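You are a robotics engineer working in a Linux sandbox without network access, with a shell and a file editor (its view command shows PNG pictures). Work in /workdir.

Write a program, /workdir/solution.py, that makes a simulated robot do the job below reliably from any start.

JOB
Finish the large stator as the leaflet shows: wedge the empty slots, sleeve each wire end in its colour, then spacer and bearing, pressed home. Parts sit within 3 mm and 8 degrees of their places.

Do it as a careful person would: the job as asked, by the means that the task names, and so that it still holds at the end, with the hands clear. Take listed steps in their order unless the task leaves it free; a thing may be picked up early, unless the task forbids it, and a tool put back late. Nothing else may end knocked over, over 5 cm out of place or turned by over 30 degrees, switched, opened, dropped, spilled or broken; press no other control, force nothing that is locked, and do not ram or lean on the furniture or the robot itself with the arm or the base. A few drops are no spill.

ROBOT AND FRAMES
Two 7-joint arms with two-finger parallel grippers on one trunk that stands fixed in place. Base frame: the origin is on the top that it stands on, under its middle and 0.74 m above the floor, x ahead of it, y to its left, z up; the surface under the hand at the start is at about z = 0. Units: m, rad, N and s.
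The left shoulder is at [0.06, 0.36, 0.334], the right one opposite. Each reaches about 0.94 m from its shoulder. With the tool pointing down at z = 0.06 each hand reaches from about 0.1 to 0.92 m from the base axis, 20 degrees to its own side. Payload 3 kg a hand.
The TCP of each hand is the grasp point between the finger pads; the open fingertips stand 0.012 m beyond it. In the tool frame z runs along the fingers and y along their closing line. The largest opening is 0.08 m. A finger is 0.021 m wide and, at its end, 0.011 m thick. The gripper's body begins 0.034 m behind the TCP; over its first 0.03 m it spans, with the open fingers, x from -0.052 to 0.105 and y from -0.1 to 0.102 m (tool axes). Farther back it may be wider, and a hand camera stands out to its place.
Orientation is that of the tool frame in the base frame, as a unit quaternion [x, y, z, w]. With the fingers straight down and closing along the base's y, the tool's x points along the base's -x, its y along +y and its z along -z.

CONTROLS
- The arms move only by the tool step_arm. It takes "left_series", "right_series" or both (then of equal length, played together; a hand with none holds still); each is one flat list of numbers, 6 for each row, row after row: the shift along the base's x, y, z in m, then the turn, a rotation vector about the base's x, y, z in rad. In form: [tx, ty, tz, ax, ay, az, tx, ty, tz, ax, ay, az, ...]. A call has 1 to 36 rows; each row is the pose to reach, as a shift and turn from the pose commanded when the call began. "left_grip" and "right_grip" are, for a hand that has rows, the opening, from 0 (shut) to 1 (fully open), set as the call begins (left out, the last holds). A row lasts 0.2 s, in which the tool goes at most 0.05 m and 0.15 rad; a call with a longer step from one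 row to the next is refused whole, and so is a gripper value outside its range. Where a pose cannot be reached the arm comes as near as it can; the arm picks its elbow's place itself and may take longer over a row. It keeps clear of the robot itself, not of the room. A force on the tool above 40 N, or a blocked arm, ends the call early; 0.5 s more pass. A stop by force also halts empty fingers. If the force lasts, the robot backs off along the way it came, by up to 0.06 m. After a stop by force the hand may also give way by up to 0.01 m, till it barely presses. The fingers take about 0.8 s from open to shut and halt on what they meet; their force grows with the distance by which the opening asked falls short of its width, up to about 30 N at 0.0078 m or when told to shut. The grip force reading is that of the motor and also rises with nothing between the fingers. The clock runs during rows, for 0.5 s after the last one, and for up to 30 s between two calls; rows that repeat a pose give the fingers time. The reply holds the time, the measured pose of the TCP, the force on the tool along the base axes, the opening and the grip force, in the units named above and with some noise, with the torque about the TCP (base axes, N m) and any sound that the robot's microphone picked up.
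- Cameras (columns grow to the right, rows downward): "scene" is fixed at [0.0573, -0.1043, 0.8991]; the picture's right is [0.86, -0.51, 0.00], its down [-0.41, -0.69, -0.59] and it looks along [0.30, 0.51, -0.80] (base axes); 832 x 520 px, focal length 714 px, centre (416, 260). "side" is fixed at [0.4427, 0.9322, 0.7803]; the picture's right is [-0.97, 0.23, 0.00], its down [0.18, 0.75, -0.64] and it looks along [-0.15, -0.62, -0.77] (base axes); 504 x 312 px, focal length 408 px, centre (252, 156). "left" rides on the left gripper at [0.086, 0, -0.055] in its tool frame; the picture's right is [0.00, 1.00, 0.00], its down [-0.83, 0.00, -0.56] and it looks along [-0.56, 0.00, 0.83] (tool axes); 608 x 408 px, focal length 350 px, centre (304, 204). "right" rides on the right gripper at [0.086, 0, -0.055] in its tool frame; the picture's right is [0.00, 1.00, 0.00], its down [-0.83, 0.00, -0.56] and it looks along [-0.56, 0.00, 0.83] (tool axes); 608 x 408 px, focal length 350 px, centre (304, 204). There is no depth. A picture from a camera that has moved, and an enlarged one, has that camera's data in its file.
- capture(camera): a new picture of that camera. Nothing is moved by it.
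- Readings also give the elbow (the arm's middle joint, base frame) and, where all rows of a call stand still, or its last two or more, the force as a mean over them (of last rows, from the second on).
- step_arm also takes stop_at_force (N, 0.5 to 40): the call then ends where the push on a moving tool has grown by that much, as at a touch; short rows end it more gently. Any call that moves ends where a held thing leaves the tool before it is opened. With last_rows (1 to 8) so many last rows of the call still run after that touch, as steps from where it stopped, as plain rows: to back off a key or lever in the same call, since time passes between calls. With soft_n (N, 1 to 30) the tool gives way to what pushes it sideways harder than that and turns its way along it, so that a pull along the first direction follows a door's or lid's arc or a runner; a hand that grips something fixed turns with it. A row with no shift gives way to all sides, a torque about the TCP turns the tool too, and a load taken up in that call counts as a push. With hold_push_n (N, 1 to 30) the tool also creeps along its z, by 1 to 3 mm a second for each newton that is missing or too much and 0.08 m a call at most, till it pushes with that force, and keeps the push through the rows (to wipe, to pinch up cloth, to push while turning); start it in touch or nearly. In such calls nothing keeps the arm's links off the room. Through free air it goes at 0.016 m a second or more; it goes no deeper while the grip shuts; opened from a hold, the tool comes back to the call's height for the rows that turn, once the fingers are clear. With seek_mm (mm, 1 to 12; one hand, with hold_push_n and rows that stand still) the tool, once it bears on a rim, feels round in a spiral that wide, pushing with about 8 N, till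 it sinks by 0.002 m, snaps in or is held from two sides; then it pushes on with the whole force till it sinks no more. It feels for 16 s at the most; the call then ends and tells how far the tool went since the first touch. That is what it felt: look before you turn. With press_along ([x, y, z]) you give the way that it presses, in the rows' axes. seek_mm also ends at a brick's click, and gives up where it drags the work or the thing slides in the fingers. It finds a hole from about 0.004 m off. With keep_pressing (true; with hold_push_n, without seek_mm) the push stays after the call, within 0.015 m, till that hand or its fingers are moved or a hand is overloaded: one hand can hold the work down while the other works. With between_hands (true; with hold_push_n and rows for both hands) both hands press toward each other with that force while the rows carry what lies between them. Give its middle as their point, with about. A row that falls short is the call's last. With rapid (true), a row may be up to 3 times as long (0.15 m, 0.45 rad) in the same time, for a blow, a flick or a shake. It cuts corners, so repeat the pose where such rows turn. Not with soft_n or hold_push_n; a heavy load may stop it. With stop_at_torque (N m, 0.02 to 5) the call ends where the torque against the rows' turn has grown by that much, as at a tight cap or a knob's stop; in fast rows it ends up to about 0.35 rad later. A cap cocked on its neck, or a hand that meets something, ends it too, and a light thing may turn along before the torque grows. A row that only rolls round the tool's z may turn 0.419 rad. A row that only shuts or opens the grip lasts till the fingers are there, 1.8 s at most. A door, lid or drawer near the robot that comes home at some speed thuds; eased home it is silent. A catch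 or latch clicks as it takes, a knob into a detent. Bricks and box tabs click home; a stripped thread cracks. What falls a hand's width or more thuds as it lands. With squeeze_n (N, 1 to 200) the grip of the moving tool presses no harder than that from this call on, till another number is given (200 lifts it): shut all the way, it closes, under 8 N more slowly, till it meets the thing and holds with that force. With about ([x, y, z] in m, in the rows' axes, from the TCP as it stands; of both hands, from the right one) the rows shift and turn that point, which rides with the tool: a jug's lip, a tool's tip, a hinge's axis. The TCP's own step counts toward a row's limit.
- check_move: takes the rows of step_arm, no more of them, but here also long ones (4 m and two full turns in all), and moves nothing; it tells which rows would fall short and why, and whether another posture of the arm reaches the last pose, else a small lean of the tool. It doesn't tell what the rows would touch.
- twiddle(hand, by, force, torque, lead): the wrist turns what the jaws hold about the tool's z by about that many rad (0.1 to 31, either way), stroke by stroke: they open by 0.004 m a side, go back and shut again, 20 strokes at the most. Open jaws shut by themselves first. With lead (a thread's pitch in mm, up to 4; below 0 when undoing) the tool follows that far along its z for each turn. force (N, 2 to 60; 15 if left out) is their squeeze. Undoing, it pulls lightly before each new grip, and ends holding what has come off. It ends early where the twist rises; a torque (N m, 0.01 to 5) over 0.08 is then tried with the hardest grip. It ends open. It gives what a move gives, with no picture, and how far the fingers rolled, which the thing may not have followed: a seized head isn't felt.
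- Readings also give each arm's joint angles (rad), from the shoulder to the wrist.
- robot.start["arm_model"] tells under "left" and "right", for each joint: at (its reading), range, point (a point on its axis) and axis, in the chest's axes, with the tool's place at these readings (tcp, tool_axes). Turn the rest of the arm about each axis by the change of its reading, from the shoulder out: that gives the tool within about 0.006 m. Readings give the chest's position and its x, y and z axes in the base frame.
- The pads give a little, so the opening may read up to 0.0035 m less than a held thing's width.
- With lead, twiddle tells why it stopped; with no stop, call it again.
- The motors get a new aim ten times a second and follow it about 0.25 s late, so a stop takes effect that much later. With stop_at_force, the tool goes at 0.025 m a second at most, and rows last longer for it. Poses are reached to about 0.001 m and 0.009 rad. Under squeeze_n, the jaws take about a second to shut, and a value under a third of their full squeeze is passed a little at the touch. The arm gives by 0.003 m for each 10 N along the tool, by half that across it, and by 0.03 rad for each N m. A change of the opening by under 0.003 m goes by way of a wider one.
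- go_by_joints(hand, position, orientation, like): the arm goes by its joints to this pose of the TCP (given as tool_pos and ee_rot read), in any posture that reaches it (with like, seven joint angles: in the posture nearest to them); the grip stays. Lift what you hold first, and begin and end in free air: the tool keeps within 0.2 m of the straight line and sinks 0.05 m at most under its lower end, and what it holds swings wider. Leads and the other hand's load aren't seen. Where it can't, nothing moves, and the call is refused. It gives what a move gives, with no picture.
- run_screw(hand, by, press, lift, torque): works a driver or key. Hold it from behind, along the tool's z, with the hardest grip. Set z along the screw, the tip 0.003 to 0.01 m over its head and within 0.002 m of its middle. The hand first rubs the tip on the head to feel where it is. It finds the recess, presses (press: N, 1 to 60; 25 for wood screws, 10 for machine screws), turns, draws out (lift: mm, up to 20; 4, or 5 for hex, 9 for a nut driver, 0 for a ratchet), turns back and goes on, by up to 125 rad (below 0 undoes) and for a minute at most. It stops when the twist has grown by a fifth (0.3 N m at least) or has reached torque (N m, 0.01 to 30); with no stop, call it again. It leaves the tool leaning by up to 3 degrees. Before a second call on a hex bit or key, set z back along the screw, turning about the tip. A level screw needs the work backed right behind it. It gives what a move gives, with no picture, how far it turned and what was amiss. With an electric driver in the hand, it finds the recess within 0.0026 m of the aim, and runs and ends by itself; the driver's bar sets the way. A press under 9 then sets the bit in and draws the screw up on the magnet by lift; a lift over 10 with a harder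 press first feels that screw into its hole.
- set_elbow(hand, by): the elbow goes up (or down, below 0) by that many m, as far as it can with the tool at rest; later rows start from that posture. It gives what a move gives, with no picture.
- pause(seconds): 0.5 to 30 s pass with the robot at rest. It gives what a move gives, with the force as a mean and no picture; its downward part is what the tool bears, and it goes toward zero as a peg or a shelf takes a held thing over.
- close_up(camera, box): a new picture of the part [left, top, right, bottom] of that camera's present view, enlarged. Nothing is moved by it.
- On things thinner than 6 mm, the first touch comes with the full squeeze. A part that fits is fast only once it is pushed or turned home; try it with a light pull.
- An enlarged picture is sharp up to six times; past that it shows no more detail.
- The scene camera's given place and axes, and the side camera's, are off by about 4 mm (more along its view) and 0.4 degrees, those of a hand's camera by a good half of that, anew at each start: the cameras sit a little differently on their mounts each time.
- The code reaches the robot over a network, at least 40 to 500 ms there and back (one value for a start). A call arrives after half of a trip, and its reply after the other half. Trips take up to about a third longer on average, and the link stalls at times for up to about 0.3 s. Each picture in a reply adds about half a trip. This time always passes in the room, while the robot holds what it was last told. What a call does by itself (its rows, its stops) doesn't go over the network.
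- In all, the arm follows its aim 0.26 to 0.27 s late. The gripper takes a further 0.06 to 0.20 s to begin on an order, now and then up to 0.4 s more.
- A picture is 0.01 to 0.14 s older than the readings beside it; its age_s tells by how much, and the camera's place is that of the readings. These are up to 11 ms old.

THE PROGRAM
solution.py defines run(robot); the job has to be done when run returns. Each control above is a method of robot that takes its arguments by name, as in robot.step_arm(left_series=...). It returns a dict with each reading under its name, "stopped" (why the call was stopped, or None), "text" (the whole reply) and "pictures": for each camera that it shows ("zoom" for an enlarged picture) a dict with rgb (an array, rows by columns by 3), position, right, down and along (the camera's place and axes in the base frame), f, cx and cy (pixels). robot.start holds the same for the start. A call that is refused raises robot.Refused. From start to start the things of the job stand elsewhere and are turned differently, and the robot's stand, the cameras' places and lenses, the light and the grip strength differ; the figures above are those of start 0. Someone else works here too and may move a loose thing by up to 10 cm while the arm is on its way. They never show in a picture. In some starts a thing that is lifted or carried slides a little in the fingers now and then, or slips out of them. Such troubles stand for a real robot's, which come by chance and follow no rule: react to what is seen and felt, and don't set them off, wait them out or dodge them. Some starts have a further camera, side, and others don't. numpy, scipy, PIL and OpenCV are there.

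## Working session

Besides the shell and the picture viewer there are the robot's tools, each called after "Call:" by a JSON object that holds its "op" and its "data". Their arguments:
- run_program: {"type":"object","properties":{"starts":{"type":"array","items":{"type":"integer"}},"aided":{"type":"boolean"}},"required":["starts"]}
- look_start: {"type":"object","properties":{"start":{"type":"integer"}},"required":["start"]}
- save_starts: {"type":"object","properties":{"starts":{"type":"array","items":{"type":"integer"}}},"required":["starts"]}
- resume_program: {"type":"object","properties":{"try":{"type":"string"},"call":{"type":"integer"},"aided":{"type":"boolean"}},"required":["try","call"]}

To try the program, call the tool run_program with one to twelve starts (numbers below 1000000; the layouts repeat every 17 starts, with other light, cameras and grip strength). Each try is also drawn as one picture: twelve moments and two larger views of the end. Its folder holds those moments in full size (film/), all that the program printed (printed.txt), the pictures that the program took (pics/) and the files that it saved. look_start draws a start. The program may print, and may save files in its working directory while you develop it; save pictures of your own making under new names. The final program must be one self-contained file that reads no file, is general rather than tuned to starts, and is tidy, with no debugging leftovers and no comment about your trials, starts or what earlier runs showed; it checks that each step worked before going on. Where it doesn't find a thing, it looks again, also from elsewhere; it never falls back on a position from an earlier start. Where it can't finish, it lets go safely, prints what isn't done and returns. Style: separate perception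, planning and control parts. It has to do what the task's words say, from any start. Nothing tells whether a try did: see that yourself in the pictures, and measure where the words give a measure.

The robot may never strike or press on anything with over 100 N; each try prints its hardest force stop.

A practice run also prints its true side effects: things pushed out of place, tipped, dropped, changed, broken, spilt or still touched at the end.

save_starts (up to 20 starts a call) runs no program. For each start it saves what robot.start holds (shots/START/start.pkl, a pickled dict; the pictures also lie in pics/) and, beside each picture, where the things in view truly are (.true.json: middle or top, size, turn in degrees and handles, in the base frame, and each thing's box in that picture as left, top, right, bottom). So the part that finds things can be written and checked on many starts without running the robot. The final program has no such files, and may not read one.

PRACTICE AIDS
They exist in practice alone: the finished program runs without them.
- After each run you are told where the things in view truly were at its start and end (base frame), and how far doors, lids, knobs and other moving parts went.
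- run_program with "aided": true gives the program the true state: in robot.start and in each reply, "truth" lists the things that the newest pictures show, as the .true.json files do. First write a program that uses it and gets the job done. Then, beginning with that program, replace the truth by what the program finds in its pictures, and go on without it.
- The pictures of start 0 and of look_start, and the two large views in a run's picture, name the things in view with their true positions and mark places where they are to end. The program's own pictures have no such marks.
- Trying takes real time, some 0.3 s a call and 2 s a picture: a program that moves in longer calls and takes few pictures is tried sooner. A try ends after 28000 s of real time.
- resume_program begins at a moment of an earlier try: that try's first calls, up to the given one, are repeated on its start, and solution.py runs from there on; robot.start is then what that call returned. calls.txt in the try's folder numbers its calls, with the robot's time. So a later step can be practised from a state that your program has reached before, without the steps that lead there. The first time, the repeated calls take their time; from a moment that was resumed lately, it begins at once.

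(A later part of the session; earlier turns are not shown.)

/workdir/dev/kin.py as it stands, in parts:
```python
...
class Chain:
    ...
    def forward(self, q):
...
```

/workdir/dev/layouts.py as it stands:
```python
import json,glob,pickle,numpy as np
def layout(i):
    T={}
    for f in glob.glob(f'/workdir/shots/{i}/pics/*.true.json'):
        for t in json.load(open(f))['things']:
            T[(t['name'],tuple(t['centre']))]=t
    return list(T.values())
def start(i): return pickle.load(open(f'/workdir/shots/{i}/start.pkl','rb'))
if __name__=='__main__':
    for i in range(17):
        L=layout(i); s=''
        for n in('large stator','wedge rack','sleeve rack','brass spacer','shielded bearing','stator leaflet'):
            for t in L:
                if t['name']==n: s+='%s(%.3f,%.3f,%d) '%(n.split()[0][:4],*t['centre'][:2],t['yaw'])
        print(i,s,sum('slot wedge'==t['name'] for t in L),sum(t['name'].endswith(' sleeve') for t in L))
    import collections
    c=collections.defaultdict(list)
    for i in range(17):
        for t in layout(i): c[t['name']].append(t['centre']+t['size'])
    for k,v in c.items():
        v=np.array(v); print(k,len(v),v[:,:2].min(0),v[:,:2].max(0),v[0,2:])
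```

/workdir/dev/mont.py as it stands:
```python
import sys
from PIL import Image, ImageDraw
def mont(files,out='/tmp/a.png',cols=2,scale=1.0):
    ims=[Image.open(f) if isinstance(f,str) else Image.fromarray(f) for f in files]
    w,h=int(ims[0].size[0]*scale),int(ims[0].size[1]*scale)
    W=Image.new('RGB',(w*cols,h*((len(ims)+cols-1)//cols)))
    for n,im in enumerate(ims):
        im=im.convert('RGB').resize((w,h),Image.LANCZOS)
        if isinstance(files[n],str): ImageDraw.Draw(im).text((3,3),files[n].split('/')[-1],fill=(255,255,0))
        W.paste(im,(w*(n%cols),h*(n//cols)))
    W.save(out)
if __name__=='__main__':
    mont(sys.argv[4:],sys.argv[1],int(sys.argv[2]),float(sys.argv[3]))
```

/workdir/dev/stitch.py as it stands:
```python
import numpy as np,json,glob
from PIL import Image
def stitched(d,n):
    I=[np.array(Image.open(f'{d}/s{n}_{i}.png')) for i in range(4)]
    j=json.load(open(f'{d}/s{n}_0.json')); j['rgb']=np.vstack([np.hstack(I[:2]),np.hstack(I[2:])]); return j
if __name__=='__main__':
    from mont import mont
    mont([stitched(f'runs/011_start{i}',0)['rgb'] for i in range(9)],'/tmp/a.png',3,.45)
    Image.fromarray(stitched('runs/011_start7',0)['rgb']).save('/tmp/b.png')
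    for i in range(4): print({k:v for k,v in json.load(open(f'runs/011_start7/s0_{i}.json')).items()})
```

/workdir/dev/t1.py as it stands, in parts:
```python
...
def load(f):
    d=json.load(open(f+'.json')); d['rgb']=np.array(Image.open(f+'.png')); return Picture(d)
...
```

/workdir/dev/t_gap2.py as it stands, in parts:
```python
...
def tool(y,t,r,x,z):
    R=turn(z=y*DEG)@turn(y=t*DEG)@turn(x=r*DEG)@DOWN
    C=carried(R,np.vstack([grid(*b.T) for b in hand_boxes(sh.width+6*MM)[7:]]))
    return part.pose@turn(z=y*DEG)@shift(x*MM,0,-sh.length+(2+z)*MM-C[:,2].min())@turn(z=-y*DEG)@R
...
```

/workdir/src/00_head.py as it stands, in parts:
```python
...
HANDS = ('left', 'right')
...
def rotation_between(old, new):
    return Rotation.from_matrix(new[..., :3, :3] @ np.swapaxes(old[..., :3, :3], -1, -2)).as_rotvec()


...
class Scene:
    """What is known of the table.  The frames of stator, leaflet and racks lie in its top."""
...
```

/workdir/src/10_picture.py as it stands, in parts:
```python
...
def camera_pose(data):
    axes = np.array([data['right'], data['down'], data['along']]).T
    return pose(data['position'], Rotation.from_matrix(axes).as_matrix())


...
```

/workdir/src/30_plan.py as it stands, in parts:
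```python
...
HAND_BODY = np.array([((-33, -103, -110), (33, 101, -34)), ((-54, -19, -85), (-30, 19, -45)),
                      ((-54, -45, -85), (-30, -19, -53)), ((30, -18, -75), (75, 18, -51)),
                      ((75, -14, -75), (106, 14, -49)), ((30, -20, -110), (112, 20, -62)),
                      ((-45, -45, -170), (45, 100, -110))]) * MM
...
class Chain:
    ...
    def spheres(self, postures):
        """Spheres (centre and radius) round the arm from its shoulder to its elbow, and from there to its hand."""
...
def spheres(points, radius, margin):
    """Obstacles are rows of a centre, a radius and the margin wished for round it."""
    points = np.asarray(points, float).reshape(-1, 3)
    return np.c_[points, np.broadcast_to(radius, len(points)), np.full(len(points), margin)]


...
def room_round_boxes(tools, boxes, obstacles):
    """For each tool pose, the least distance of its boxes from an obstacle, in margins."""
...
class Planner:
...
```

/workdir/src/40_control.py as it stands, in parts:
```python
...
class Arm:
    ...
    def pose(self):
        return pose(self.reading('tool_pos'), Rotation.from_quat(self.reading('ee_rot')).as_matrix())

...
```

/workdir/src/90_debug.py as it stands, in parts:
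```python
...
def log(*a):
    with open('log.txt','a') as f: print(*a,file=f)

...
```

```bash
cd /workdir; cat > dev/lf.sh <<'EOF'
#!/bin/bash
# filtered full log: dev/lf.sh run [extra exclude]
grep -v -E "^  seat |^  stator |^collars|^stator score|^calibrate|^survey|lying\?|loose 1|T .* rack${2:+|$2}" /workdir/runs/$1/log.txt | sed 's/array//g; s/stopped in row/row/; s/the commanded pose.*one//; s/  */ /g; s/\[ /[/g; s/ ,/,/g; s/ \]/]/g' | cut -c1-${W:-170}
EOF
chmod +x dev/lf.sh; dev/lf.sh 029_start17 | head -130
```

```text
 wedge at 180 degrees left 3.65 tilt 18 18 w 11 t 47.5
 part white 0.94 1.0 [-1.12 -0.31 -0.] [-0.16 -0.03 0.08]
 pick err [-0.11 0.44 0.08] False [-0.1 1. 0.4]
 part white 0.81 1.0 [0.12 -0.13 0.16] [-0.35 0.07 -0.05]
 width 0.0104 [0.3 0.2 0.1]
 held0 [0.45 0. 0.06] [0. 0.4 0.]
FORCED DROP white [0.348 0.431 0.183]
 T slot wedge [0.34, 0.44, 0.008] 111.0 90
SETBACK wedge at 180 degrees forced t 103.7 tcp [0.348 0.431 0.183] w 0.0501
 wedge at 180 degrees left 3.66 tilt 18 18 w 11 t 140.8
 part white 0.92 1.0 [-0.34 -0.67 -0.] [-0.13 -0.03 -0.01]
 pick err [-0.61 -0.04 0.68] False [-0.2 -0.3 -0.3]
 part white 0.68 1.0 [0.41 -0.06 -0.28] [-0.2 0.08 0.06]
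 width 0.0103 [0.1 0.7 -0.3]
 held0 [-0.6 0. 0.82] [0. 0.6 0.]
 held white False (0.96, ([-0.11, -0.12, 0.3]), ([0., 0.3, -0.])) (0.95, ([-0.12, -0.11, 0.33]), ([0., 0.2, -0.]))
 tool_in-pose [0.21 0.14 -0.09] pose-aim [-0.44 -0.29 0.02] stator [359.8 369.7 0.1]
 TRUE-est [0.2 0.2 0.4] tilt 0 est tilt 0.2
 entry [0. 0.] [0.98 0.64 -4.07] True [-0.1 -0.3 0.2]
 down [0.18 -0.06 -5.67] False [-0.2 -0.2 0.5]
 wedge at 0 degrees left 0.36 tilt 0 0 w 11 t 207.6
 part white 0.86 1.0 [-0.61 -0.84 0.] [-0.05 0.18 2.01]
 pick err [-0.39 0. -0.4] False [-0.1 0.6 -0.6]
 part white 0.89 1.0 [0.1 0.14 -0.16] [-0.24 0.05 -0.93]
 width 0.0105 [0. 1. 0.7]
 held0 [-0.3 0. -0.24] [0. 0.1 0.]
FORCED DROP white [0.424 0.453 0.181]
 HEARD heard: thud t 232.8
 T slot wedge [0.414, 0.456, 0.002] 179.0 90
 T slot wedge [0.34, 0.44, 0.008] 111.0 90
SETBACK wedge at 0 degrees forced t 234.1 tcp [0.424 0.454 0.181] w 0.0504
 wedge at 0 degrees left 0.42 tilt 0 0 w 11 t 273.1
 part white 0.86 1.0 [-1.98 -1.03 -0.] [0. 0.2 2.25]
 pick err [0.03 -0.14 0.4] False [0.3 0.2 0.3]
 part white 0.87 1.0 [0.4 0.34 -0.72] [-0.37 0.01 -0.91]
 width 0.0103 [-0.7 -0.3 -0.3]
 held0 [-0.58 0. 1.12] [0. 0.2 0.]
 held white False (0.89, ([0., -0.28, 0.26]), ([0., 0., -0.])) (0.9, ([0.01, -0.28, 0.28]), ([0.1, -0.1, 0.]))
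 tool_in-pose [-0.05 -0.14 0.09] pose-aim [-0.64 0.1 0.29] stator [359.2 369.8 -0.4]
 TRUE-est [0.5 0.7 0.9] tilt 0 est tilt 0.2
 entry [0. 0.] [0.44 -0.25 -3.28] False [-0.2 0.3 0.]
 down [0.04 -0.45 -5.48] False [0.7 0. 0.5]
 loose 3 white [0.86, 0.75] 1.0 [0.414 0.456 0.002] axis [-0.91 -0.41 -0.02] y [-0.41 0.91 0.03]
 T slot wedge [0.414, 0.456, 0.002] 179.0 90
 T slot wedge [0.34, 0.44, 0.008] 111.0 90
RELOCATE wedge at 270 degrees left 10.15 tilt -16 -16 w 11 side t 354.7
 part white 0.95 1.0 [1.17 0.4 -0.01] [-0. -0. 0.03]
 pick err [0.21 0.49 1.45] True [0.1 0.4 1.1]
 part white 0.92 1.0 [-0.98 -0.54 -1.15] [-0. -0. 0.05]
 width 0.0105 [0. 0.3 0.]
 held0 [-0.82 1.03 2.87] [0. -0.1 -0.]
 put err [1.13 0.39 -0.54]
 wedge at 270 degrees left 8.19 tilt 35 -55 w 11 side t 433.2
 part white 0.99 1.0 [1.63 -0.28 -0.] [0. 0. 4.57]
 pick err [0.19 0.15 3.77] True [-0.1 -0.3 0.8]
SETBACK wedge at 270 degrees the fingers met something t 454.8 tcp [0.303 0.616 0.016] w 0.0213
 loose 3 white [0.89, 0.79] 1.0 [0.31 0.621 0.001] axis [-0.87 -0.48 -0.01] y [-0.48 0.87 -0.11]
 T slot wedge [0.311, 0.62, 0.002] -151.0 90
 wedge at 270 degrees left 8.48 tilt -25 65 w 11 side t 539.4
 part white 0.87 1.0 [-0.63 -0.84 0.] [0. -0. -0.03]
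 pick err [0.15 0.01 3.35] True [-0.3 -0.2 0.3]
SETBACK wedge at 270 degrees the fingers met something t 565.0 tcp [0.302 0.616 0.015] w 0.0216
 loose 3 white [0.91, 0.77] 1.0 [0.31 0.62 0.002] axis [-0.87 -0.49 -0.] y [-0.49 0.87 0.07]
 T slot wedge [0.311, 0.62, 0.002] -151.0 90
 wedge at 270 degrees left 9.13 tilt 35 -55 w 11 side t 649.6
 part white 0.99 1.0 [-0.09 0.1 -0.] [-0. 0. -0.13]
 pick err [-0.19 0.57 3.45] True [0.5 0.9 0.5]
SETBACK wedge at 270 degrees the fingers met something t 675.8 tcp [0.302 0.617 0.016] w 0.0211
 refused [0.187 -0.112 -0.984 2.765 2.609 0.168 0.237] [0.248 -0.169 -0.031 1.91 0.129 1.983 0.236]
 loose 3 white [0.9, 0.76] 1.0 [0.31 0.621 0.002] axis [-0.87 -0.49 -0.02] y [-0.5 0.87 0.08]
 T slot wedge [0.311, 0.62, 0.002] -151.0 90
 wedge at 270 degrees left 9.92 tilt -25 65 w 11 side t 761.8
 refused [-2.456 0.264 1.426 2.801 -1.744 0.644 0.494] [-2.733 0.609 1.429 2.841 -1.935 0.282 1.002]
 refused [-2.456 0.264 1.426 2.801 -1.744 0.644 0.494] [-2.595 0.437 1.428 2.821 -1.839 0.463 0.748]
 other posture [-2.236 0.148 1.117 2.78 -1.861 0.192 0.913] [-2.595 0.437 1.428 2.821 -1.839 0.463 0.748]
 refused [-2.236 0.148 1.117 2.78 -1.861 0.192 0.913] [-2.733 0.609 1.429 2.841 -1.935 0.282 1.002]
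 refused [-2.461 0.354 1.257 2.808 -1.897 0.215 0.967] [-2.733 0.609 1.429 2.841 -1.935 0.282 1.002]
 other posture [-2.658 0.436 1.4 2.803 -2.014 0.126 1.176] [-2.733 0.609 1.429 2.841 -1.935 0.282 1.002]
 part white 0.89 1.0 [-0.65 -1.07 0.] [-0. 0. -0.67]
 pick err [-0.39 0.11 3.05] True [-0.4 0.6 -0.3]
SETBACK wedge at 270 degrees the fingers met something t 796.7 tcp [0.302 0.615 0.016] w 0.0216
 loose 3 white [0.91, 0.79] 1.0 [0.31 0.62 0.002] axis [-0.88 -0.48 -0.] y [-0.48 0.87 0.05]
 T slot wedge [0.311, 0.62, 0.002] -151.0 90
 wedge at 270 degrees left 8.32 tilt 30 -60 w 11 side t 880.1
 part white 0.99 1.0 [0.1 -0.11 -0.] [-0. 0. -0.04]
 pick err [0.49 -0.7 3.1] True [-0.1 0.5 0.5]
SETBACK wedge at 270 degrees the fingers met something t 908.6 tcp [0.303 0.615 0.015] w 0.0213
 loose 3 white [0.9, 0.75] 1.0 [0.31 0.62 0.002] axis [-0.87 -0.49 -0.02] y [-0.49 0.87 0.08]
 T slot wedge [0.311, 0.62, 0.002] -151.0 90
 wedge at 270 degrees left 10.14 tilt -20 70 w 11 side t 991.7
 other posture [-1.803 0.108 0.689 2.653 -2.292 -0.168 1.705] [-1.751 0.122 0.677 2.609 -2.475 -0.179 1.925]
 part white 0.82 1.0 [-1.54 -1.57 -0.] [-0. 0. -0.32]
 pick err [0.22 -0.44 2.13] True [0.9 0.2 0.5]
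 part white 0.8 1.0 [0.17 0.11 -0.19] [-0. 0. -0.06]
 width 0.0101 [-0.1 0.7 -0.1]
 held0 [0.66 0. 2.21] [0. 0.2 0.]
 refused [-1.929 0.101 0.78 2.697 -2.142 -0.162 1.511] [0. -0.8 0. 2.45 0. 1.4 -0.8]
 refused [-1.929 0.101 0.78 2.697 -2.142 -0.162 1.511] [-0.965 -0.35 0.39 2.574 -1.071 0.619 0.355]
 held white False (0.81, ([-0.13, -0., 0.08]), ([0., -0.3, -0.])) (0.98, ([-1.85, 0.01, 0.85]), ([-0., -3.1, 0.]))
 tool_in-pose [-0.07 -0.03 -0.56] pose-aim [-0.24 0.47 0.01] stator [359.8 369.9 -0.3]
 TRUE-est [-0.3 1.7 -0.5] tilt 0 est tilt 2.8
 entry [0. 0.] [-0.06 -0.09 -2.67] True [-0.4 -0.3 1.]
 down [0.32 0.2 -3.05] True [-0.2 -0.1 0.4]
 held white True (0.38, ([-0.02, 0., -0.16]), ([0., 1.8, -0.])) (0.84, ([-5.06, -0.01, 1.55]), ([0., -0.4, 0.]))
 tool_in-pose [-0.11 -0.35 -0.45] pose-aim [-0.15 0.47 -0.26] stator [359.8 369.9 0.]
 TRUE-est [-0.5 1.6 6.4] tilt 3 est tilt 0.4
 entry [0. 0.] [-0.05 -0. -4.65] False [-0.2 -0.7 0.2]
 down [-0.25 0.1 -6.05] False [-0.5 0.7 0.]
 HEARD heard: thud t 1060.7
SETBACK wedge at 270 degrees the part is not seen in its seat t 1065.9 tcp [0.359 0.301 0.179] w 0.026
 loose 3 white [0.82, 0.74] 1.0 [0.33 0.299 0.008] axis [0.8 0.61 -0.] y [-0.61 0.8 -0.04]
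 T slot wedge [0.33, 0.298, 0.008] 57.0 90
SETBACK wedge at 270 degrees neither hand can bring the part there t 1145.2 tcp [0.371 0.283 0.18] w 0.0798
 loose 3 white [0.77, 0.67] 1.0 [0.33 0.299 0.01] axis [0.79 0.61 0.09] y [-0.6 0.8 -0.08]
 T slot wedge [0.33, 0.298, 0.008] 57.0 90
SETBACK wedge at 90 degrees neither hand can bring the part there t 1239.6 tcp [0.37 0.284 0.18] w 0.0798
 loose 3 white [0.82, 0.68] 1.0 [0.329 0.299 0.007] axis [0.79 0.61 0.01] y [-0.58 0.75 -0.32]
 T slot wedge [0.33, 0.298, 0.008] 57.0 90
SETBACK wedge at 90 degrees neither hand can bring the part there t 1334.7 tcp [0.369 0.284 0.18] w 0.0798
 loose 3 white [0.82, 0.75] 1.0 [0.33 0.299 0.008] axis [0.79 0.61 -0.02] y [-0.61 0.78 -0.14]
 T slot wedge [0.33, 0.298, 0.008] 57.0 90
SETBACK wedge at 90 degrees neither hand can bring the part there t 1432.1 tcp [0.37 0.284 0.18] w 0.0798
 loose 3 white [0.81, 0.68] 1.0 [0.329 0.299 0.009] axis [0.77 0.63 0.1] y [-0.62 0.78 -0.09]
 T slot wedge [0.33, 0.298, 0.008] 57.0 90
SETBACK wedge at 90 degrees neither hand can bring the part there t 1527.6 tcp [0.37 0.285 0.18] w 0.0798
 loose 3 white [0.77, 0.66] 1.0 [0.33 0.299 0.01] axis [0.79 0.61 0.1] y [-0.6 0.79 -0.09]
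 T slot wedge [0.33, 0.298, 0.008] 57.0 90
SETBACK wedge at 90 degrees neither hand can bring the part there t 1612.2 tcp [0.37 0.284 0.18] w 0.0798
 loose 3 white [0.84, 0.74] 1.0 [0.33 0.299 0.008] axis [0.79 0.61 -0.01] y [-0.61 0.78 -0.1]
 T slot wedge [0.33, 0.298, 0.008] 57.0 90
```

```bash
cd /workdir/runs/029_start17; ls | grep -E "^d.*(held|part)" | tr '\n' ' '; cd /workdir; dev/lf.sh 029_start17 | sed -n '/^ black/,$p' | head -40
```

```text
d006_part.jpg d007_part.jpg d014_part.jpg d015_part.jpg d017_held.jpg d019_part.jpg d020_part.jpg d027_part.jpg d028_part.jpg d030_held.jpg d042_part.jpg d043_part.jpg d044_part.jpg d062_part.jpg d080_part.jpg d098_part.jpg d116_part.jpg d134_part.jpg d135_part.jpg d137_held.jpg d139_held.jpg d300_part.jpg d307_part.jpg d308_part.jpg d342_part.jpg  black sleeve left 1.09 tilt 0 0 w 7 t 1963.5
 part black 0.76 0.29 [0.15 -1.06 0.] [0.97 -0.64 -0.]
SETBACK black sleeve the part is not where it was seen t 1987.0 tcp [0.414 0.173 0.094] w 0.0171
 black sleeve left 1.13 tilt 0 0 w 7 t 2027.4
 part black 0.73 1.0 [-0.3 -0.79 0.] [-0.57 -1.17 -0.]
 pick err [-0.29 0.58 0.2] False [0.6 0.4 0.7]
 part black 0.7 1.0 [-0.07 0.04 0.06] [-0.1 -0.14 -0.]
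 width 0.0061 [0.9 1.3 0.9]
 held0 [-0.45 0. 0.14] [0. -1.5 0.]
FORCED DROP black [0.42 0.261 0.182]
 HEARD heard: thud t 2065.6
 T slot wedge [0.33, 0.298, 0.008] 57.0 90
SETBACK black sleeve forced t 2066.9 tcp [0.421 0.262 0.182] w 0.0503
 loose 3 black [0.25] 0.98 [0.425 0.108 0.01] axis [0.87 0.06 -0.49] y [-0.06 1. 0.01]
 loose 3 black [0.35] 0.46 [0.424 0.251 0.008] axis [-0.04 0.8 -0.6] y [-1. -0.08 -0.03]
 loose 3 black [0.3] 0.57 [0.365 0.381 0.079] axis [-0.28 0.9 0.34] y [-0.95 -0.31 0.03]
 loose 3 black [0.31] 0.67 [0.358 0.487 -0.] axis [-0.94 0.34 -0.01] y [-0.34 -0.94 -0.]
RELOCATE black sleeve left 5.38 tilt 0 0 w 7 side t 2209.4
 part black 0.17 0.33 [6.04 -7.89 0.] [-0.17 -0.67 -0.]
SETBACK black sleeve the part is not where it was seen t 2246.3 tcp [0.392 0.335 0.137] w 0.0167
END ['wedge at 270 degrees', 'wedge at 90 degrees', 'black sleeve', 'red sleeve', 'yellow sleeve', 'blue sleeve', 'brass spacer', 'steel bearing'] t 2254.9
```

```bash
cd /workdir; dev/lf.sh 029_start24 "held0|tool_in|^  part" | awk '!s[$0]++' | head -120
```

```text
 wedge at 0 degrees right 3.4 tilt 0 0 w 11 t 45.1
 pick err [0.12 -0.05 -0.3] False [0.4 -0.1 1.1]
 width 0.0101 [1.2 0. -0.3]
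FORCED DROP white [0.352 -0.138 0.455]
 HEARD heard: thud t 146.6
 T slot wedge [0.354, -0.126, 0.002] 90.0 90
SETBACK wedge at 0 degrees forced t 147.7 tcp [0.352 -0.138 0.455] w 0.0502
 wedge at 0 degrees right 3.8 tilt 0 0 w 11 t 191.3
 pick err [-0.14 -0.02 -0.5] False [-0.5 -0.9 -0.2]
 width 0.0105 [-0.9 0.1 -0.5]
 held white False (0.84, ([-0.06, -0.54, 0.93]), ([0.2, 0.8, 0.])) (0.92, ([0.14, -0.46, 2.91]), ([0.2, -3.6, 0.]))
 TRUE-est [1.4 1.2 -0.2] tilt 0 est tilt 0.8
 entry [0. 0.] [0.3 -0.06 -3.72] False [-0.5 -1.2 0.3]
 down [0.01 0.33 -5.42] False [1.3 2.3 0.2]
 wedge at 90 degrees right 1.76 tilt 12 12 w 11 t 265.4
 refused [0.586 -0.801 0.01 2.45 0.007 1.401 -0.803] [0.647 1.117 1.025 1.249 -0.928 1.053 -3.185]
 refused [0.681 0.154 0.449 1.85 -0.447 1.223 -2.] [0.647 1.117 1.025 1.249 -0.928 1.053 -3.185]
 refused [0.672 0.634 0.728 1.548 -0.682 1.136 -2.595] [0.647 1.117 1.025 1.249 -0.928 1.053 -3.185]
 refused [0.67 0.873 0.862 1.391 -0.791 1.1 -2.901] [0.647 1.117 1.025 1.249 -0.928 1.053 -3.185]
 short [0.287 0.349 0.214] [0.276 0.392 0.18] [0.67 0.873 0.862 1.391 -0.791 1.1 -2.901] right hand would fall short: row 1, 2, 3, 4 (row 1: the arm would meet the other 
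 other posture [0.67 0.873 0.862 1.391 -0.791 1.1 -2.901] [0.647 1.117 1.025 1.249 -0.928 1.053 -3.185]
SETBACK wedge at 90 degrees the arm did not get there (out of reach) t 278.7 tcp [0.287 0.349 0.214] w 0.0209
 wedge at 90 degrees right 4.49 tilt -18 -18 w 11 t 322.9
 pick err [0.52 -0.3 -0.42] False [0.6 -1.6 0.4]
 width 0.0102 [0.1 0. 0.6]
 held white False (0.86, ([0.17, -0.55, 0.37]), ([0.2, -0.5, -0.])) (0.87, ([0.2, -0.55, 0.39]), ([0.2, -0.7, -0.]))
 TRUE-est [0.3 1.7 -0.6] tilt 1 est tilt 0.7
 entry [0. 0.] [-0.29 0.09 -3.04] False [0.7 -0.2 0.3]
 down [0.21 -0.01 -3.04] False [-0.9 -2.3 6.8]
 held white True (0.88, ([0.02, -0.04, 0.02]), ([-0., -0.1, -0.])) (0.89, ([0.51, -0.04, 0.73]), ([-0., -3.5, -0.]))
 TRUE-est [0.5 1.6 -0.] tilt 1 est tilt 0.5
 entry [0. 0.] [0.19 0.52 -3.55] True [0.3 0.5 -0.1]
 down [0.64 0.59 -5.15] False [-0.7 1.2 0.8]
 wedge at 180 degrees right 2.33 tilt 23 23 w 11 t 409.7
 refused [0.59 -0.801 0.005 2.45 0.007 1.398 -0.803] [0.675 1.178 1.014 1.204 -0.955 0.845 -3.191]
 refused [0.635 0.19 0.51 1.826 -0.476 1.124 -1.991] [0.675 1.178 1.014 1.204 -0.955 0.845 -3.191]
 refused [0.661 0.682 0.756 1.513 -0.714 0.986 -2.592] [0.675 1.178 1.014 1.204 -0.955 0.845 -3.191]
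 refused [0.661 0.682 0.756 1.513 -0.714 0.986 -2.592] [0.668 0.93 0.885 1.359 -0.834 0.916 -2.891]
 short [0.315 0.331 0.261] [0.284 0.39 0.221] [0.661 0.682 0.756 1.513 -0.714 0.986 -2.592] right hand would fall short: row 3, 4 (row 3: the arm would meet the other arm
 other posture [0.661 0.682 0.756 1.513 -0.714 0.986 -2.592] [0.668 0.93 0.885 1.359 -0.834 0.916 -2.891]
SETBACK wedge at 180 degrees the arm did not get there (out of reach) t 422.8 tcp [0.315 0.331 0.261] w 0.021
 wedge at 180 degrees left 5.03 tilt 23 23 w 3 t 468.1
 pick err [-0.16 0.38 0.21] False [0. 0.3 0.]
 width 0.0015 [-1. -0.2 -0.2]
 held white False (0.57, ([-0.04, 0.13, 0.05]), ([-0., 0.2, 0.])) (0.56, ([-0.25, 0.17, 0.71]), ([0., -0.7, -0.]))
 TRUE-est [0.3 -0.3 0.4] tilt 0 est tilt 0.2
 entry [0. 0.] [-0.09 0.11 -4.19] False [0.5 -0.1 0.3]
 down [0.11 0.01 -5.69] False [-0.4 -0.1 0.1]
 loose 3 white [0.74, 0.65] 1.0 [0.353 -0.125 0.004] axis [0.04 -1. -0.06] y [-1. -0.03 -0.07]
 T slot wedge [0.366, 0.17, 0.059] -179.0 2
 wedge at 270 degrees left 4.95 tilt 40 -50 w 11 side t 556.7
 pick err [-0.06 0.06 4.9] True [0.2 -0.7 0.3]
SETBACK wedge at 270 degrees the fingers met something t 581.9 tcp [0.353 -0.134 0.019] w 0.0217
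 loose 3 white [0.9, 0.79] 1.0 [0.354 -0.126 0.001] axis [0.02 -1. -0.05] y [-1. -0.02 0.01]
 wedge at 270 degrees left 6.23 tilt 40 -50 w 11 side t 667.2
 pick err [-0.6 -0.06 7.17] True [0.9 -0.1 0.7]
SETBACK wedge at 270 degrees the fingers met something t 696.8 tcp [0.353 -0.134 0.019] w 0.0207
 loose 3 white [0.81, 0.72] 1.0 [0.353 -0.126 0.001] axis [0.03 -1. -0.03] y [-0.99 -0.02 -0.13]
SETBACK wedge at 270 degrees neither hand can bring the part there t 782.8 tcp [0.395 -0.11 0.18] w 0.0802
 loose 3 white [0.87, 0.8] 1.0 [0.354 -0.125 0.001] axis [0.02 -1. -0.05] y [-1. -0.02 0.]
 wedge at 270 degrees left 7.34 tilt -25 65 w 11 side t 888.3
 pick err [-0.07 -0.3 23.96] True [-0.2 -0.1 1.3]
SETBACK wedge at 270 degrees the fingers met something t 910.6 tcp [0.354 -0.135 0.036] w 0.0209
 loose 3 white [0.79, 0.71] 1.0 [0.353 -0.125 0.004] axis [0.04 -1. -0.08] y [-0.99 -0.03 -0.14]
SETBACK wedge at 270 degrees neither hand can bring the part there t 993.3 tcp [0.393 -0.112 0.18] w 0.0799
 loose 3 white [0.82, 0.71] 1.0 [0.353 -0.125 0.003] axis [0.03 -1. -0.06] y [-0.98 -0.02 -0.18]
SETBACK wedge at 270 degrees neither hand can bring the part there t 1098.8 tcp [0.393 -0.111 0.18] w 0.0799
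 loose 3 white [0.93, 0.8] 1.0 [0.354 -0.125 0.002] axis [0. -1. -0.05] y [-1. -0. 0.]
 wedge at 270 degrees left 7.94 tilt 40 -50 w 11 side t 1196.2
 pick err [0.06 -0.56 6.8] True [-0.3 -0.4 0.8]
SETBACK wedge at 270 degrees the fingers met something t 1221.0 tcp [0.354 -0.135 0.019] w 0.0218
 loose 3 white [0.92, 0.75] 1.0 [0.353 -0.126 0.003] axis [0.03 -1. -0.05] y [-0.99 -0.02 -0.15]
SETBACK wedge at 270 degrees neither hand can bring the part there t 1301.5 tcp [0.394 -0.11 0.18] w 0.0801
 black sleeve left 1.07 tilt 6 6 w 7 t 1368.6
 pick err [-0.63 0.14 0.08] False [-0.8 0.6 0.4]
 width 0.0061 [0.5 -0.7 0.4]
FORCED DROP black [0.2 0.052 0.18]
 HEARD heard: thud t 1405.2
SETBACK black sleeve forced t 1406.3 tcp [0.2 0.052 0.18] w 0.0506
 loose 3 black [0.31] 0.68 [0.293 0.169 0.063] axis [-0.47 0.88 -0.05] y [-0.88 -0.47 -0.]
 loose 3 black [0.26] 0.75 [0.303 0.185 0.076] axis [0.34 0.93 -0.17] y [-0.94 0.34 0.01]
 loose 3 black [0.27] 0.32 [0.315 0.148 0.082] axis [0.92 -0. -0.39] y [0.01 1. 0.02]
 loose 3 black [0.25] 0.71 [0.371 0.165 -0.015] axis [-0.05 0.74 -0.67] y [-1. -0.07 -0.01]
 loose 3 black [0.31] 0.44 [0.295 0.171 0.075] axis [-0.57 0.8 -0.21] y [-0.81 -0.58 -0.]
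SETBACK black sleeve no part for it is found t 1567.4 tcp [0.328 0.143 0.213] w 0.0803
 loose 3 black [0.3] 0.63 [0.293 0.17 0.064] axis [-0.45 0.89 0.1] y [-0.89 -0.45 -0.]
 loose 3 black [0.31] 0.67 [0.305 0.186 0.085] axis [0.36 0.93 -0.1] y [-0.93 0.37 0.]
 loose 3 black [0.16] 0.44 [0.371 0.167 0.009] axis [0.09 0.78 -0.62] y [-0.99 0.11 -0.]
 black sleeve left 2.63 tilt 30 30 w 7 t 1714.5
SETBACK black sleeve the part is not where it was seen t 1730.9 tcp [0.286 0.312 0.095] w 0.0164
 loose 3 black [0.31] 0.7 [0.294 0.17 0.065] axis [-0.45 0.89 0.11] y [-0.89 -0.45 0.]
 loose 3 black [0.2] 0.75 [0.295 0.173 0.054] axis [0.75 0.66 -0.11] y [-0.66 0.75 -0.]
 loose 3 black [0.25] 0.46 [0.313 0.147 0.067] axis [0.9 -0.38 0.21] y [0.39 0.92 -0.]
 loose 3 black [0.27] 0.7 [0.3 0.187 0.065] axis [0.54 0.82 0.2] y [-0.83 0.55 0.01]
SETBACK black sleeve no part for it is found t 1893.1 tcp [0.331 0.162 0.213] w 0.0799
 red sleeve left 1.69 tilt 18 18 w 7 t 1935.9
 pick err [-0.2 -0.23 -0.02] False [0.7 0.1 0.2]
 width 0.0057 [0.1 -0.7 0.6]
FORCED DROP red [0.212 0.109 0.18]
 HEARD heard: thud t 1973.4
 T red sleeve [0.285, 0.067, 0.003] -120.0 90
SETBACK red sleeve forced t 1974.6 tcp [0.212 0.109 0.18] w 0.0496
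 loose 3 red [0.64] 1.0 [0.285 0.067 0.002] axis [-0.87 0.5 0.01] y [-0.5 -0.87 0.]
RELOCATE red sleeve left 9.09 tilt 44 44 w 32 side t 2043.5
 other posture [1.018 0.058 0.133 2.447 -0.52 1.283 -0.482] [1.251 0.061 -0.102 2.445 -0.51 1.28 -0.49]
 pick err [-0.31 -0.49 13.05] True [-0.4 -0.1 1.2]
SETBACK red sleeve the fingers met something t 2083.8 tcp [0.285 0.067 0.026] w 0.0415
 loose 3 red [0.76] 1.0 [0.285 0.067 0.004] axis [-0.87 0.48 -0.07] y [-0.48 -0.88 0.]
RELOCATE red sleeve left 7.0 tilt 23 23 w 32 side t 2155.7
 pick err [0.06 -0.29 1.94] True [-0.3 0.7 0.3]
 width 0.0308 [0. 0.2 0.2]
 other posture [0.93 -0.012 0.136 2.552 -0.728 0.6 -1.323] [1.101 -0.009 -0.033 2.549 -0.724 0.607 -1.324]
 put err [-0.24 -0.06 -0.29]
 red sleeve left 4.38 tilt 40 -50 w 7 side t 2214.9
 pick err [0.02 0.22 3.85] True [-0.8 -0.5 0.9]
SETBACK red sleeve the fingers met something t 2233.8 tcp [0.31 -0.04 0.016] w 0.017
 loose 3 red [0.71] 1.0 [0.309 -0.029 0.004] axis [-0.01 1. -0.02] y [-1. -0.01 0.]
 T red sleeve [0.31, -0.03, 0.003] -179.0 90
 red sleeve left 4.86 tilt 40 -50 w 7 side t 2310.2
 pick err [-0.43 -0.37 3.26] True [0.7 -0.1 0.5]
```

```bash
cd /workdir; for r in 024_start5 025_start5 026_start22 026_start25 026_start27; do echo == $r; grep -E -A3 "SETBACK" runs/$r/log.txt | grep -E "SETBACK|    T " | grep -v rack | sed 's/array//g; s/  */ /g' | cut -c1-170 | head -14; done; grep -E "tool_in|^calib" runs/029_start24/log.txt | head -8
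```

```text
== 024_start5
== 025_start5
SETBACK wedge at 0 degrees the arm did not get there (stopped (left hand): the held thing left the tool; the commanded pose is now the measured one) t 120.5 tcp [0.416 0.
 T slot wedge [0.398, 0.347, 0.002] 57.0 90
== 026_start22
SETBACK wedge at 270 degrees the arm did not get there (stopped (left hand): the held thing left the tool; the commanded pose is now the measured one) t 173.0 tcp [0.36 0
 T slot wedge [0.235, 0.219, 0.002] 11.0 90
SETBACK wedge at 270 degrees no plan: no part t 178.3 tcp [0.425 0.251 0.457] w 0.0081
SETBACK blue sleeve stopped in row 1 (left hand): the held thing left the tool; the commanded pose is now the measured one t 297.5 tcp [0.454 0.025 0.069] w 0.0001
 T slot wedge [0.235, 0.219, 0.002] 11.0 90
== 026_start25
SETBACK wedge at 270 degrees the arm did not get there (stopped (right hand): the held thing left the tool; the commanded pose is now the measured one) t 239.9 tcp [0.298
== 026_start27
SETBACK wedge at 90 degrees stopped in row 3 (left hand): the held thing left the tool; the commanded pose is now the measured one t 147.1 tcp [0.36 0.357 0.077] w 0.0003
SETBACK wedge at 270 degrees the arm did not get there (stopped (left hand): the held thing left the tool; the commanded pose is now the measured one) t 229.5 tcp [0.36 0
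 T slot wedge [0.333, 0.263, 0.002] 163.0 90
SETBACK wedge at 270 degrees no plan: no part t 236.0 tcp [0.426 0.25 0.456] w 0.0079
SETBACK brass spacer not seen where it was t 440.0 tcp [0.189 0.263 0.067] w 0.032
calibrate [ 1.83  3.24  0.   -0.   -0.    0.03  1.24  0.46  2.06 -3.24  2.3   2.04] [0.79, 0.72, 0.78, 0.72]
calibrate [-0.27 -1.41  0.   -0.    0.   -5.27  0.02 -0.32  7.7   0.54 -3.3   1.4 ] [0.77, 0.72, 0.76, 0.77]
calibrate [-0.22  0.36 -0.    0.    0.   -0.34  1.39  1.07  2.16 -0.54  1.8   2.33] [0.77, 0.71, 0.77, 0.74]
    tool_in-pose [-0.9  -1.68  0.21] pose-aim [ 0.09 -0.54 -0.08] stator [309.2 168.9   0.1]
calibrate [ 0.83  0.36 -0.   -0.    0.   -0.82  1.41  0.36  2.18 -3.75  1.8   2.63] [0.77, 0.69, 0.77, 0.72]
    tool_in-pose [ 0.79 -1.69  0.53] pose-aim [-0.37  0.23 -0.5 ] stator [309.7 168.4   0. ]
    tool_in-pose [ 0.42 -1.65  0.66] pose-aim [0.05 0.3  0.36] stator [309.7 168.4   0.4]
calibrate [-0.29  0.36 -0.   -0.   -0.   -3.73  1.27  0.4   1.99 -2.95  1.95  5.64] [0.76, 0.59, 0.77, 0.69]
```

```bash
cd /workdir/runs/029_start17; python3 ../../dev/mont.py /tmp/m.png 3 0.75 d134_part.jpg d135_part.jpg d137_held.jpg d139_held.jpg d300_part.jpg $(ls d2[5-9]*_loose.jpg | tail -1)
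```

```text
(no output)
```

View /tmp/m.png

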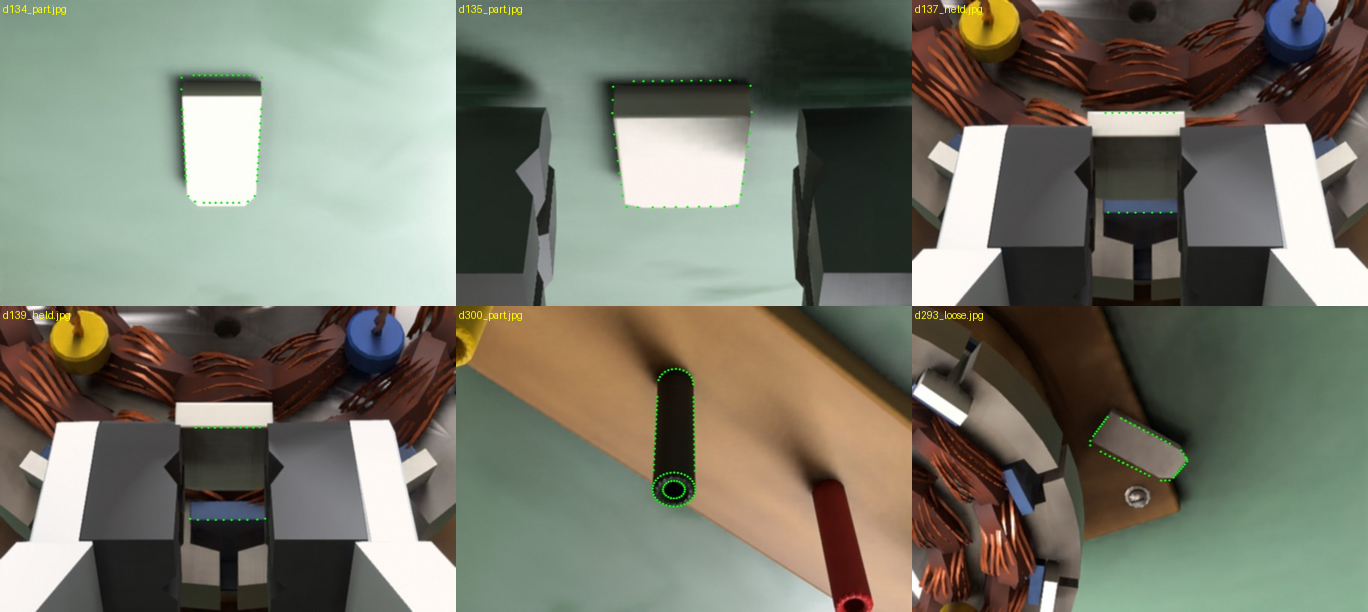

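```bash
cd /workdir; cat > /tmp/t.py <<'EOF'
exec(open('/workdir/dev/lib.py').read())
for k in (3,7,6):
    s=pickle.load(open(f'/workdir/shots/{k}/start.pkl','rb'))
    for h in HANDS:
        c=Chain(s,h); P=pose(s[h+'_tool_pos'],Rotation.from_quat(s[h+'_ee_rot']).as_matrix())
        cam=camera_pose(s['pictures'][h])
        print(k,h,s[h+'_ee_rot'],(rotation_between(P,c.tool)*1e3).round(1),((c.tool-P)[:3,3]*1e3).round(1),(np.linalg.inv(P)@cam)[:3,3]*1e3,(np.linalg.inv(pose(P[:3,3],c.tool[:3,:3]))@cam)[:3,3]*1e3)
s=pickle.load(open(f'/workdir/shots/7/start.pkl','rb'))
pl=Planner(s,Scene()); ch=pl.chains['right']
for q in ([0.647,1.117,1.025,1.249,-0.928,1.053,-3.185],[0.67,0.873,0.862,1.391,-0.791,1.1,-2.901],[0.675,1.178,1.014,1.204,-0.955,0.845,-3.191],[0.668,0.93,0.885,1.359,-0.834,0.916,-2.891],[0.661,0.682,0.756,1.513,-0.714,0.986,-2.592]):
    q=np.array([q]); up,lo=ch.spheres(q); L=np.concatenate([up,lo],1)[0]; I=pl.idle_arm['right']
    D=cdist(L[:,:3],I[:,:3])-L[:,3:]-I[:,3]; i,j=np.unravel_index(D.argmin(),D.shape)
    print(round(D.min(),3),i,j,L[i],I[j],'hand',room_round_boxes(ch.forward(q)[0],HAND_BODY,np.c_[I,np.ones(len(I))]))
print(pl.idle_arm['right'])
for f in glob.glob('/workdir/shots/0/pics/*.true.json')[:1]:
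    T=json.load(open(f)); T=T['things'] if isinstance(T,dict) else T
    print([(t['name'],t['centre'],t['size']) for t in T if 'nest' in t['name'] or 'stator' in t['name']])
EOF
python3 /tmp/t.py; grep -h "short" runs/029_start24/log.txt | cut -c100-420
```

```text
3 left [0.0, 1.0, 0.0, 0.0] [ 0.   0.  -0.3] [ 0.1 -0.1  0.1] [ 85.8   0.1 -54.5] [ 85.8     0.074 -54.5  ]
3 right [0.0, 1.0, 0.0, 0.0] [ 0.1 -0.1 -0.4] [ 0.1 -0.   0.3] [ 85.   -0.7 -55.7] [ 84.994  -0.728 -55.709]
7 left [0.0, 1.0, 0.0, 0.0] [-0.1  0.  -0.4] [ 0.1  0.2 -0.1] [ 85.8   0.2 -54.2] [ 85.8    0.16 -54.2 ]
7 right [0.0, 1.0, 0.0, 0.0] [-0.1  0.1 -0.4] [-0.3  0.2 -0.1] [ 85.5  -0.7 -55.3] [ 85.505  -0.74  -55.291]
6 left [0.0, 1.0, 0.0, 0.0] [-0.  -0.1 -0.4] [ 0.2 -0.4  0.2] [ 85.6   0.3 -54.7] [ 85.595   0.266 -54.709]
6 right [0.0, 1.0, 0.0, 0.0] [ 0.   0.1 -0.4] [ 0.2 -0.3  0.3] [ 86.2  -0.8 -56. ] [ 86.205  -0.834 -55.991]
0.058 17 5 [0.21  0.257 0.365 0.05 ] [0.07  0.348 0.395 0.062] hand [0.012]
0.05 17 6 [0.196 0.236 0.403 0.05 ] [0.081 0.337 0.457 0.062] hand [0.011]
0.06 17 3 [0.21  0.264 0.338 0.05 ] [0.113 0.406 0.334 0.062] hand [0.009]
0.056 17 6 [0.201 0.241 0.388 0.05 ] [0.081 0.337 0.457 0.062] hand [0.005]
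0.063 19 7 [0.268 0.293 0.499 0.056] [0.091 0.325 0.518 0.062] hand [0.04]
[[0.007 0.314 0.334 0.062]
 [0.042 0.345 0.334 0.062]
 [0.078 0.376 0.334 0.062]
 [0.113 0.406 0.334 0.062]
 [0.06  0.36  0.334 0.062]
 [0.07  0.348 0.395 0.062]
 [0.081 0.337 0.457 0.062]
 [0.091 0.325 0.518 0.062]
 [0.101 0.313 0.579 0.062]
 [0.112 0.301 0.64  0.062]
 [0.135 0.38  0.651 0.062]
 [0.151 0.443 0.65  0.062]
 [0.167 0.507 0.648 0.062]
 [0.183 0.57  0.646 0.062]
 [0.199 0.633 0.644 0.062]
 [0.152 0.643 0.645 0.05 ]
 [0.153 0.71  0.643 0.05 ]
 [0.154 0.777 0.642 0.05 ]
 [0.232 0.76  0.64  0.056]
 [0.25  0.845 0.682 0.056]
 [0.25  0.848 0.597 0.048]
 [0.25  0.846 0.642 0.048]]
[('large stator', [0.36, 0.37, 0.061], [0.125, 0.125, 0.108]), ('stator leaflet', [0.641, 0.367, 0.133], [0.42, 0.193, 0.265])]
right hand would fall short: row 1, 2, 3, 4 (row 1: the arm would meet the other arm; short by 0.011 m and 0.07 rad; no clear posture reaches the last pose from here; it does with the tool turned by [0.157, 0.209, 0.035] rad about the base axes)
right hand would fall short: row 3, 4 (row 3: the arm would meet the other arm; short by 0.006 m and 0.035 rad; no clear posture reaches the last pose from here; it does with the tool turned by [0.035, 0.244, 0.07] rad about the base axes)
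```

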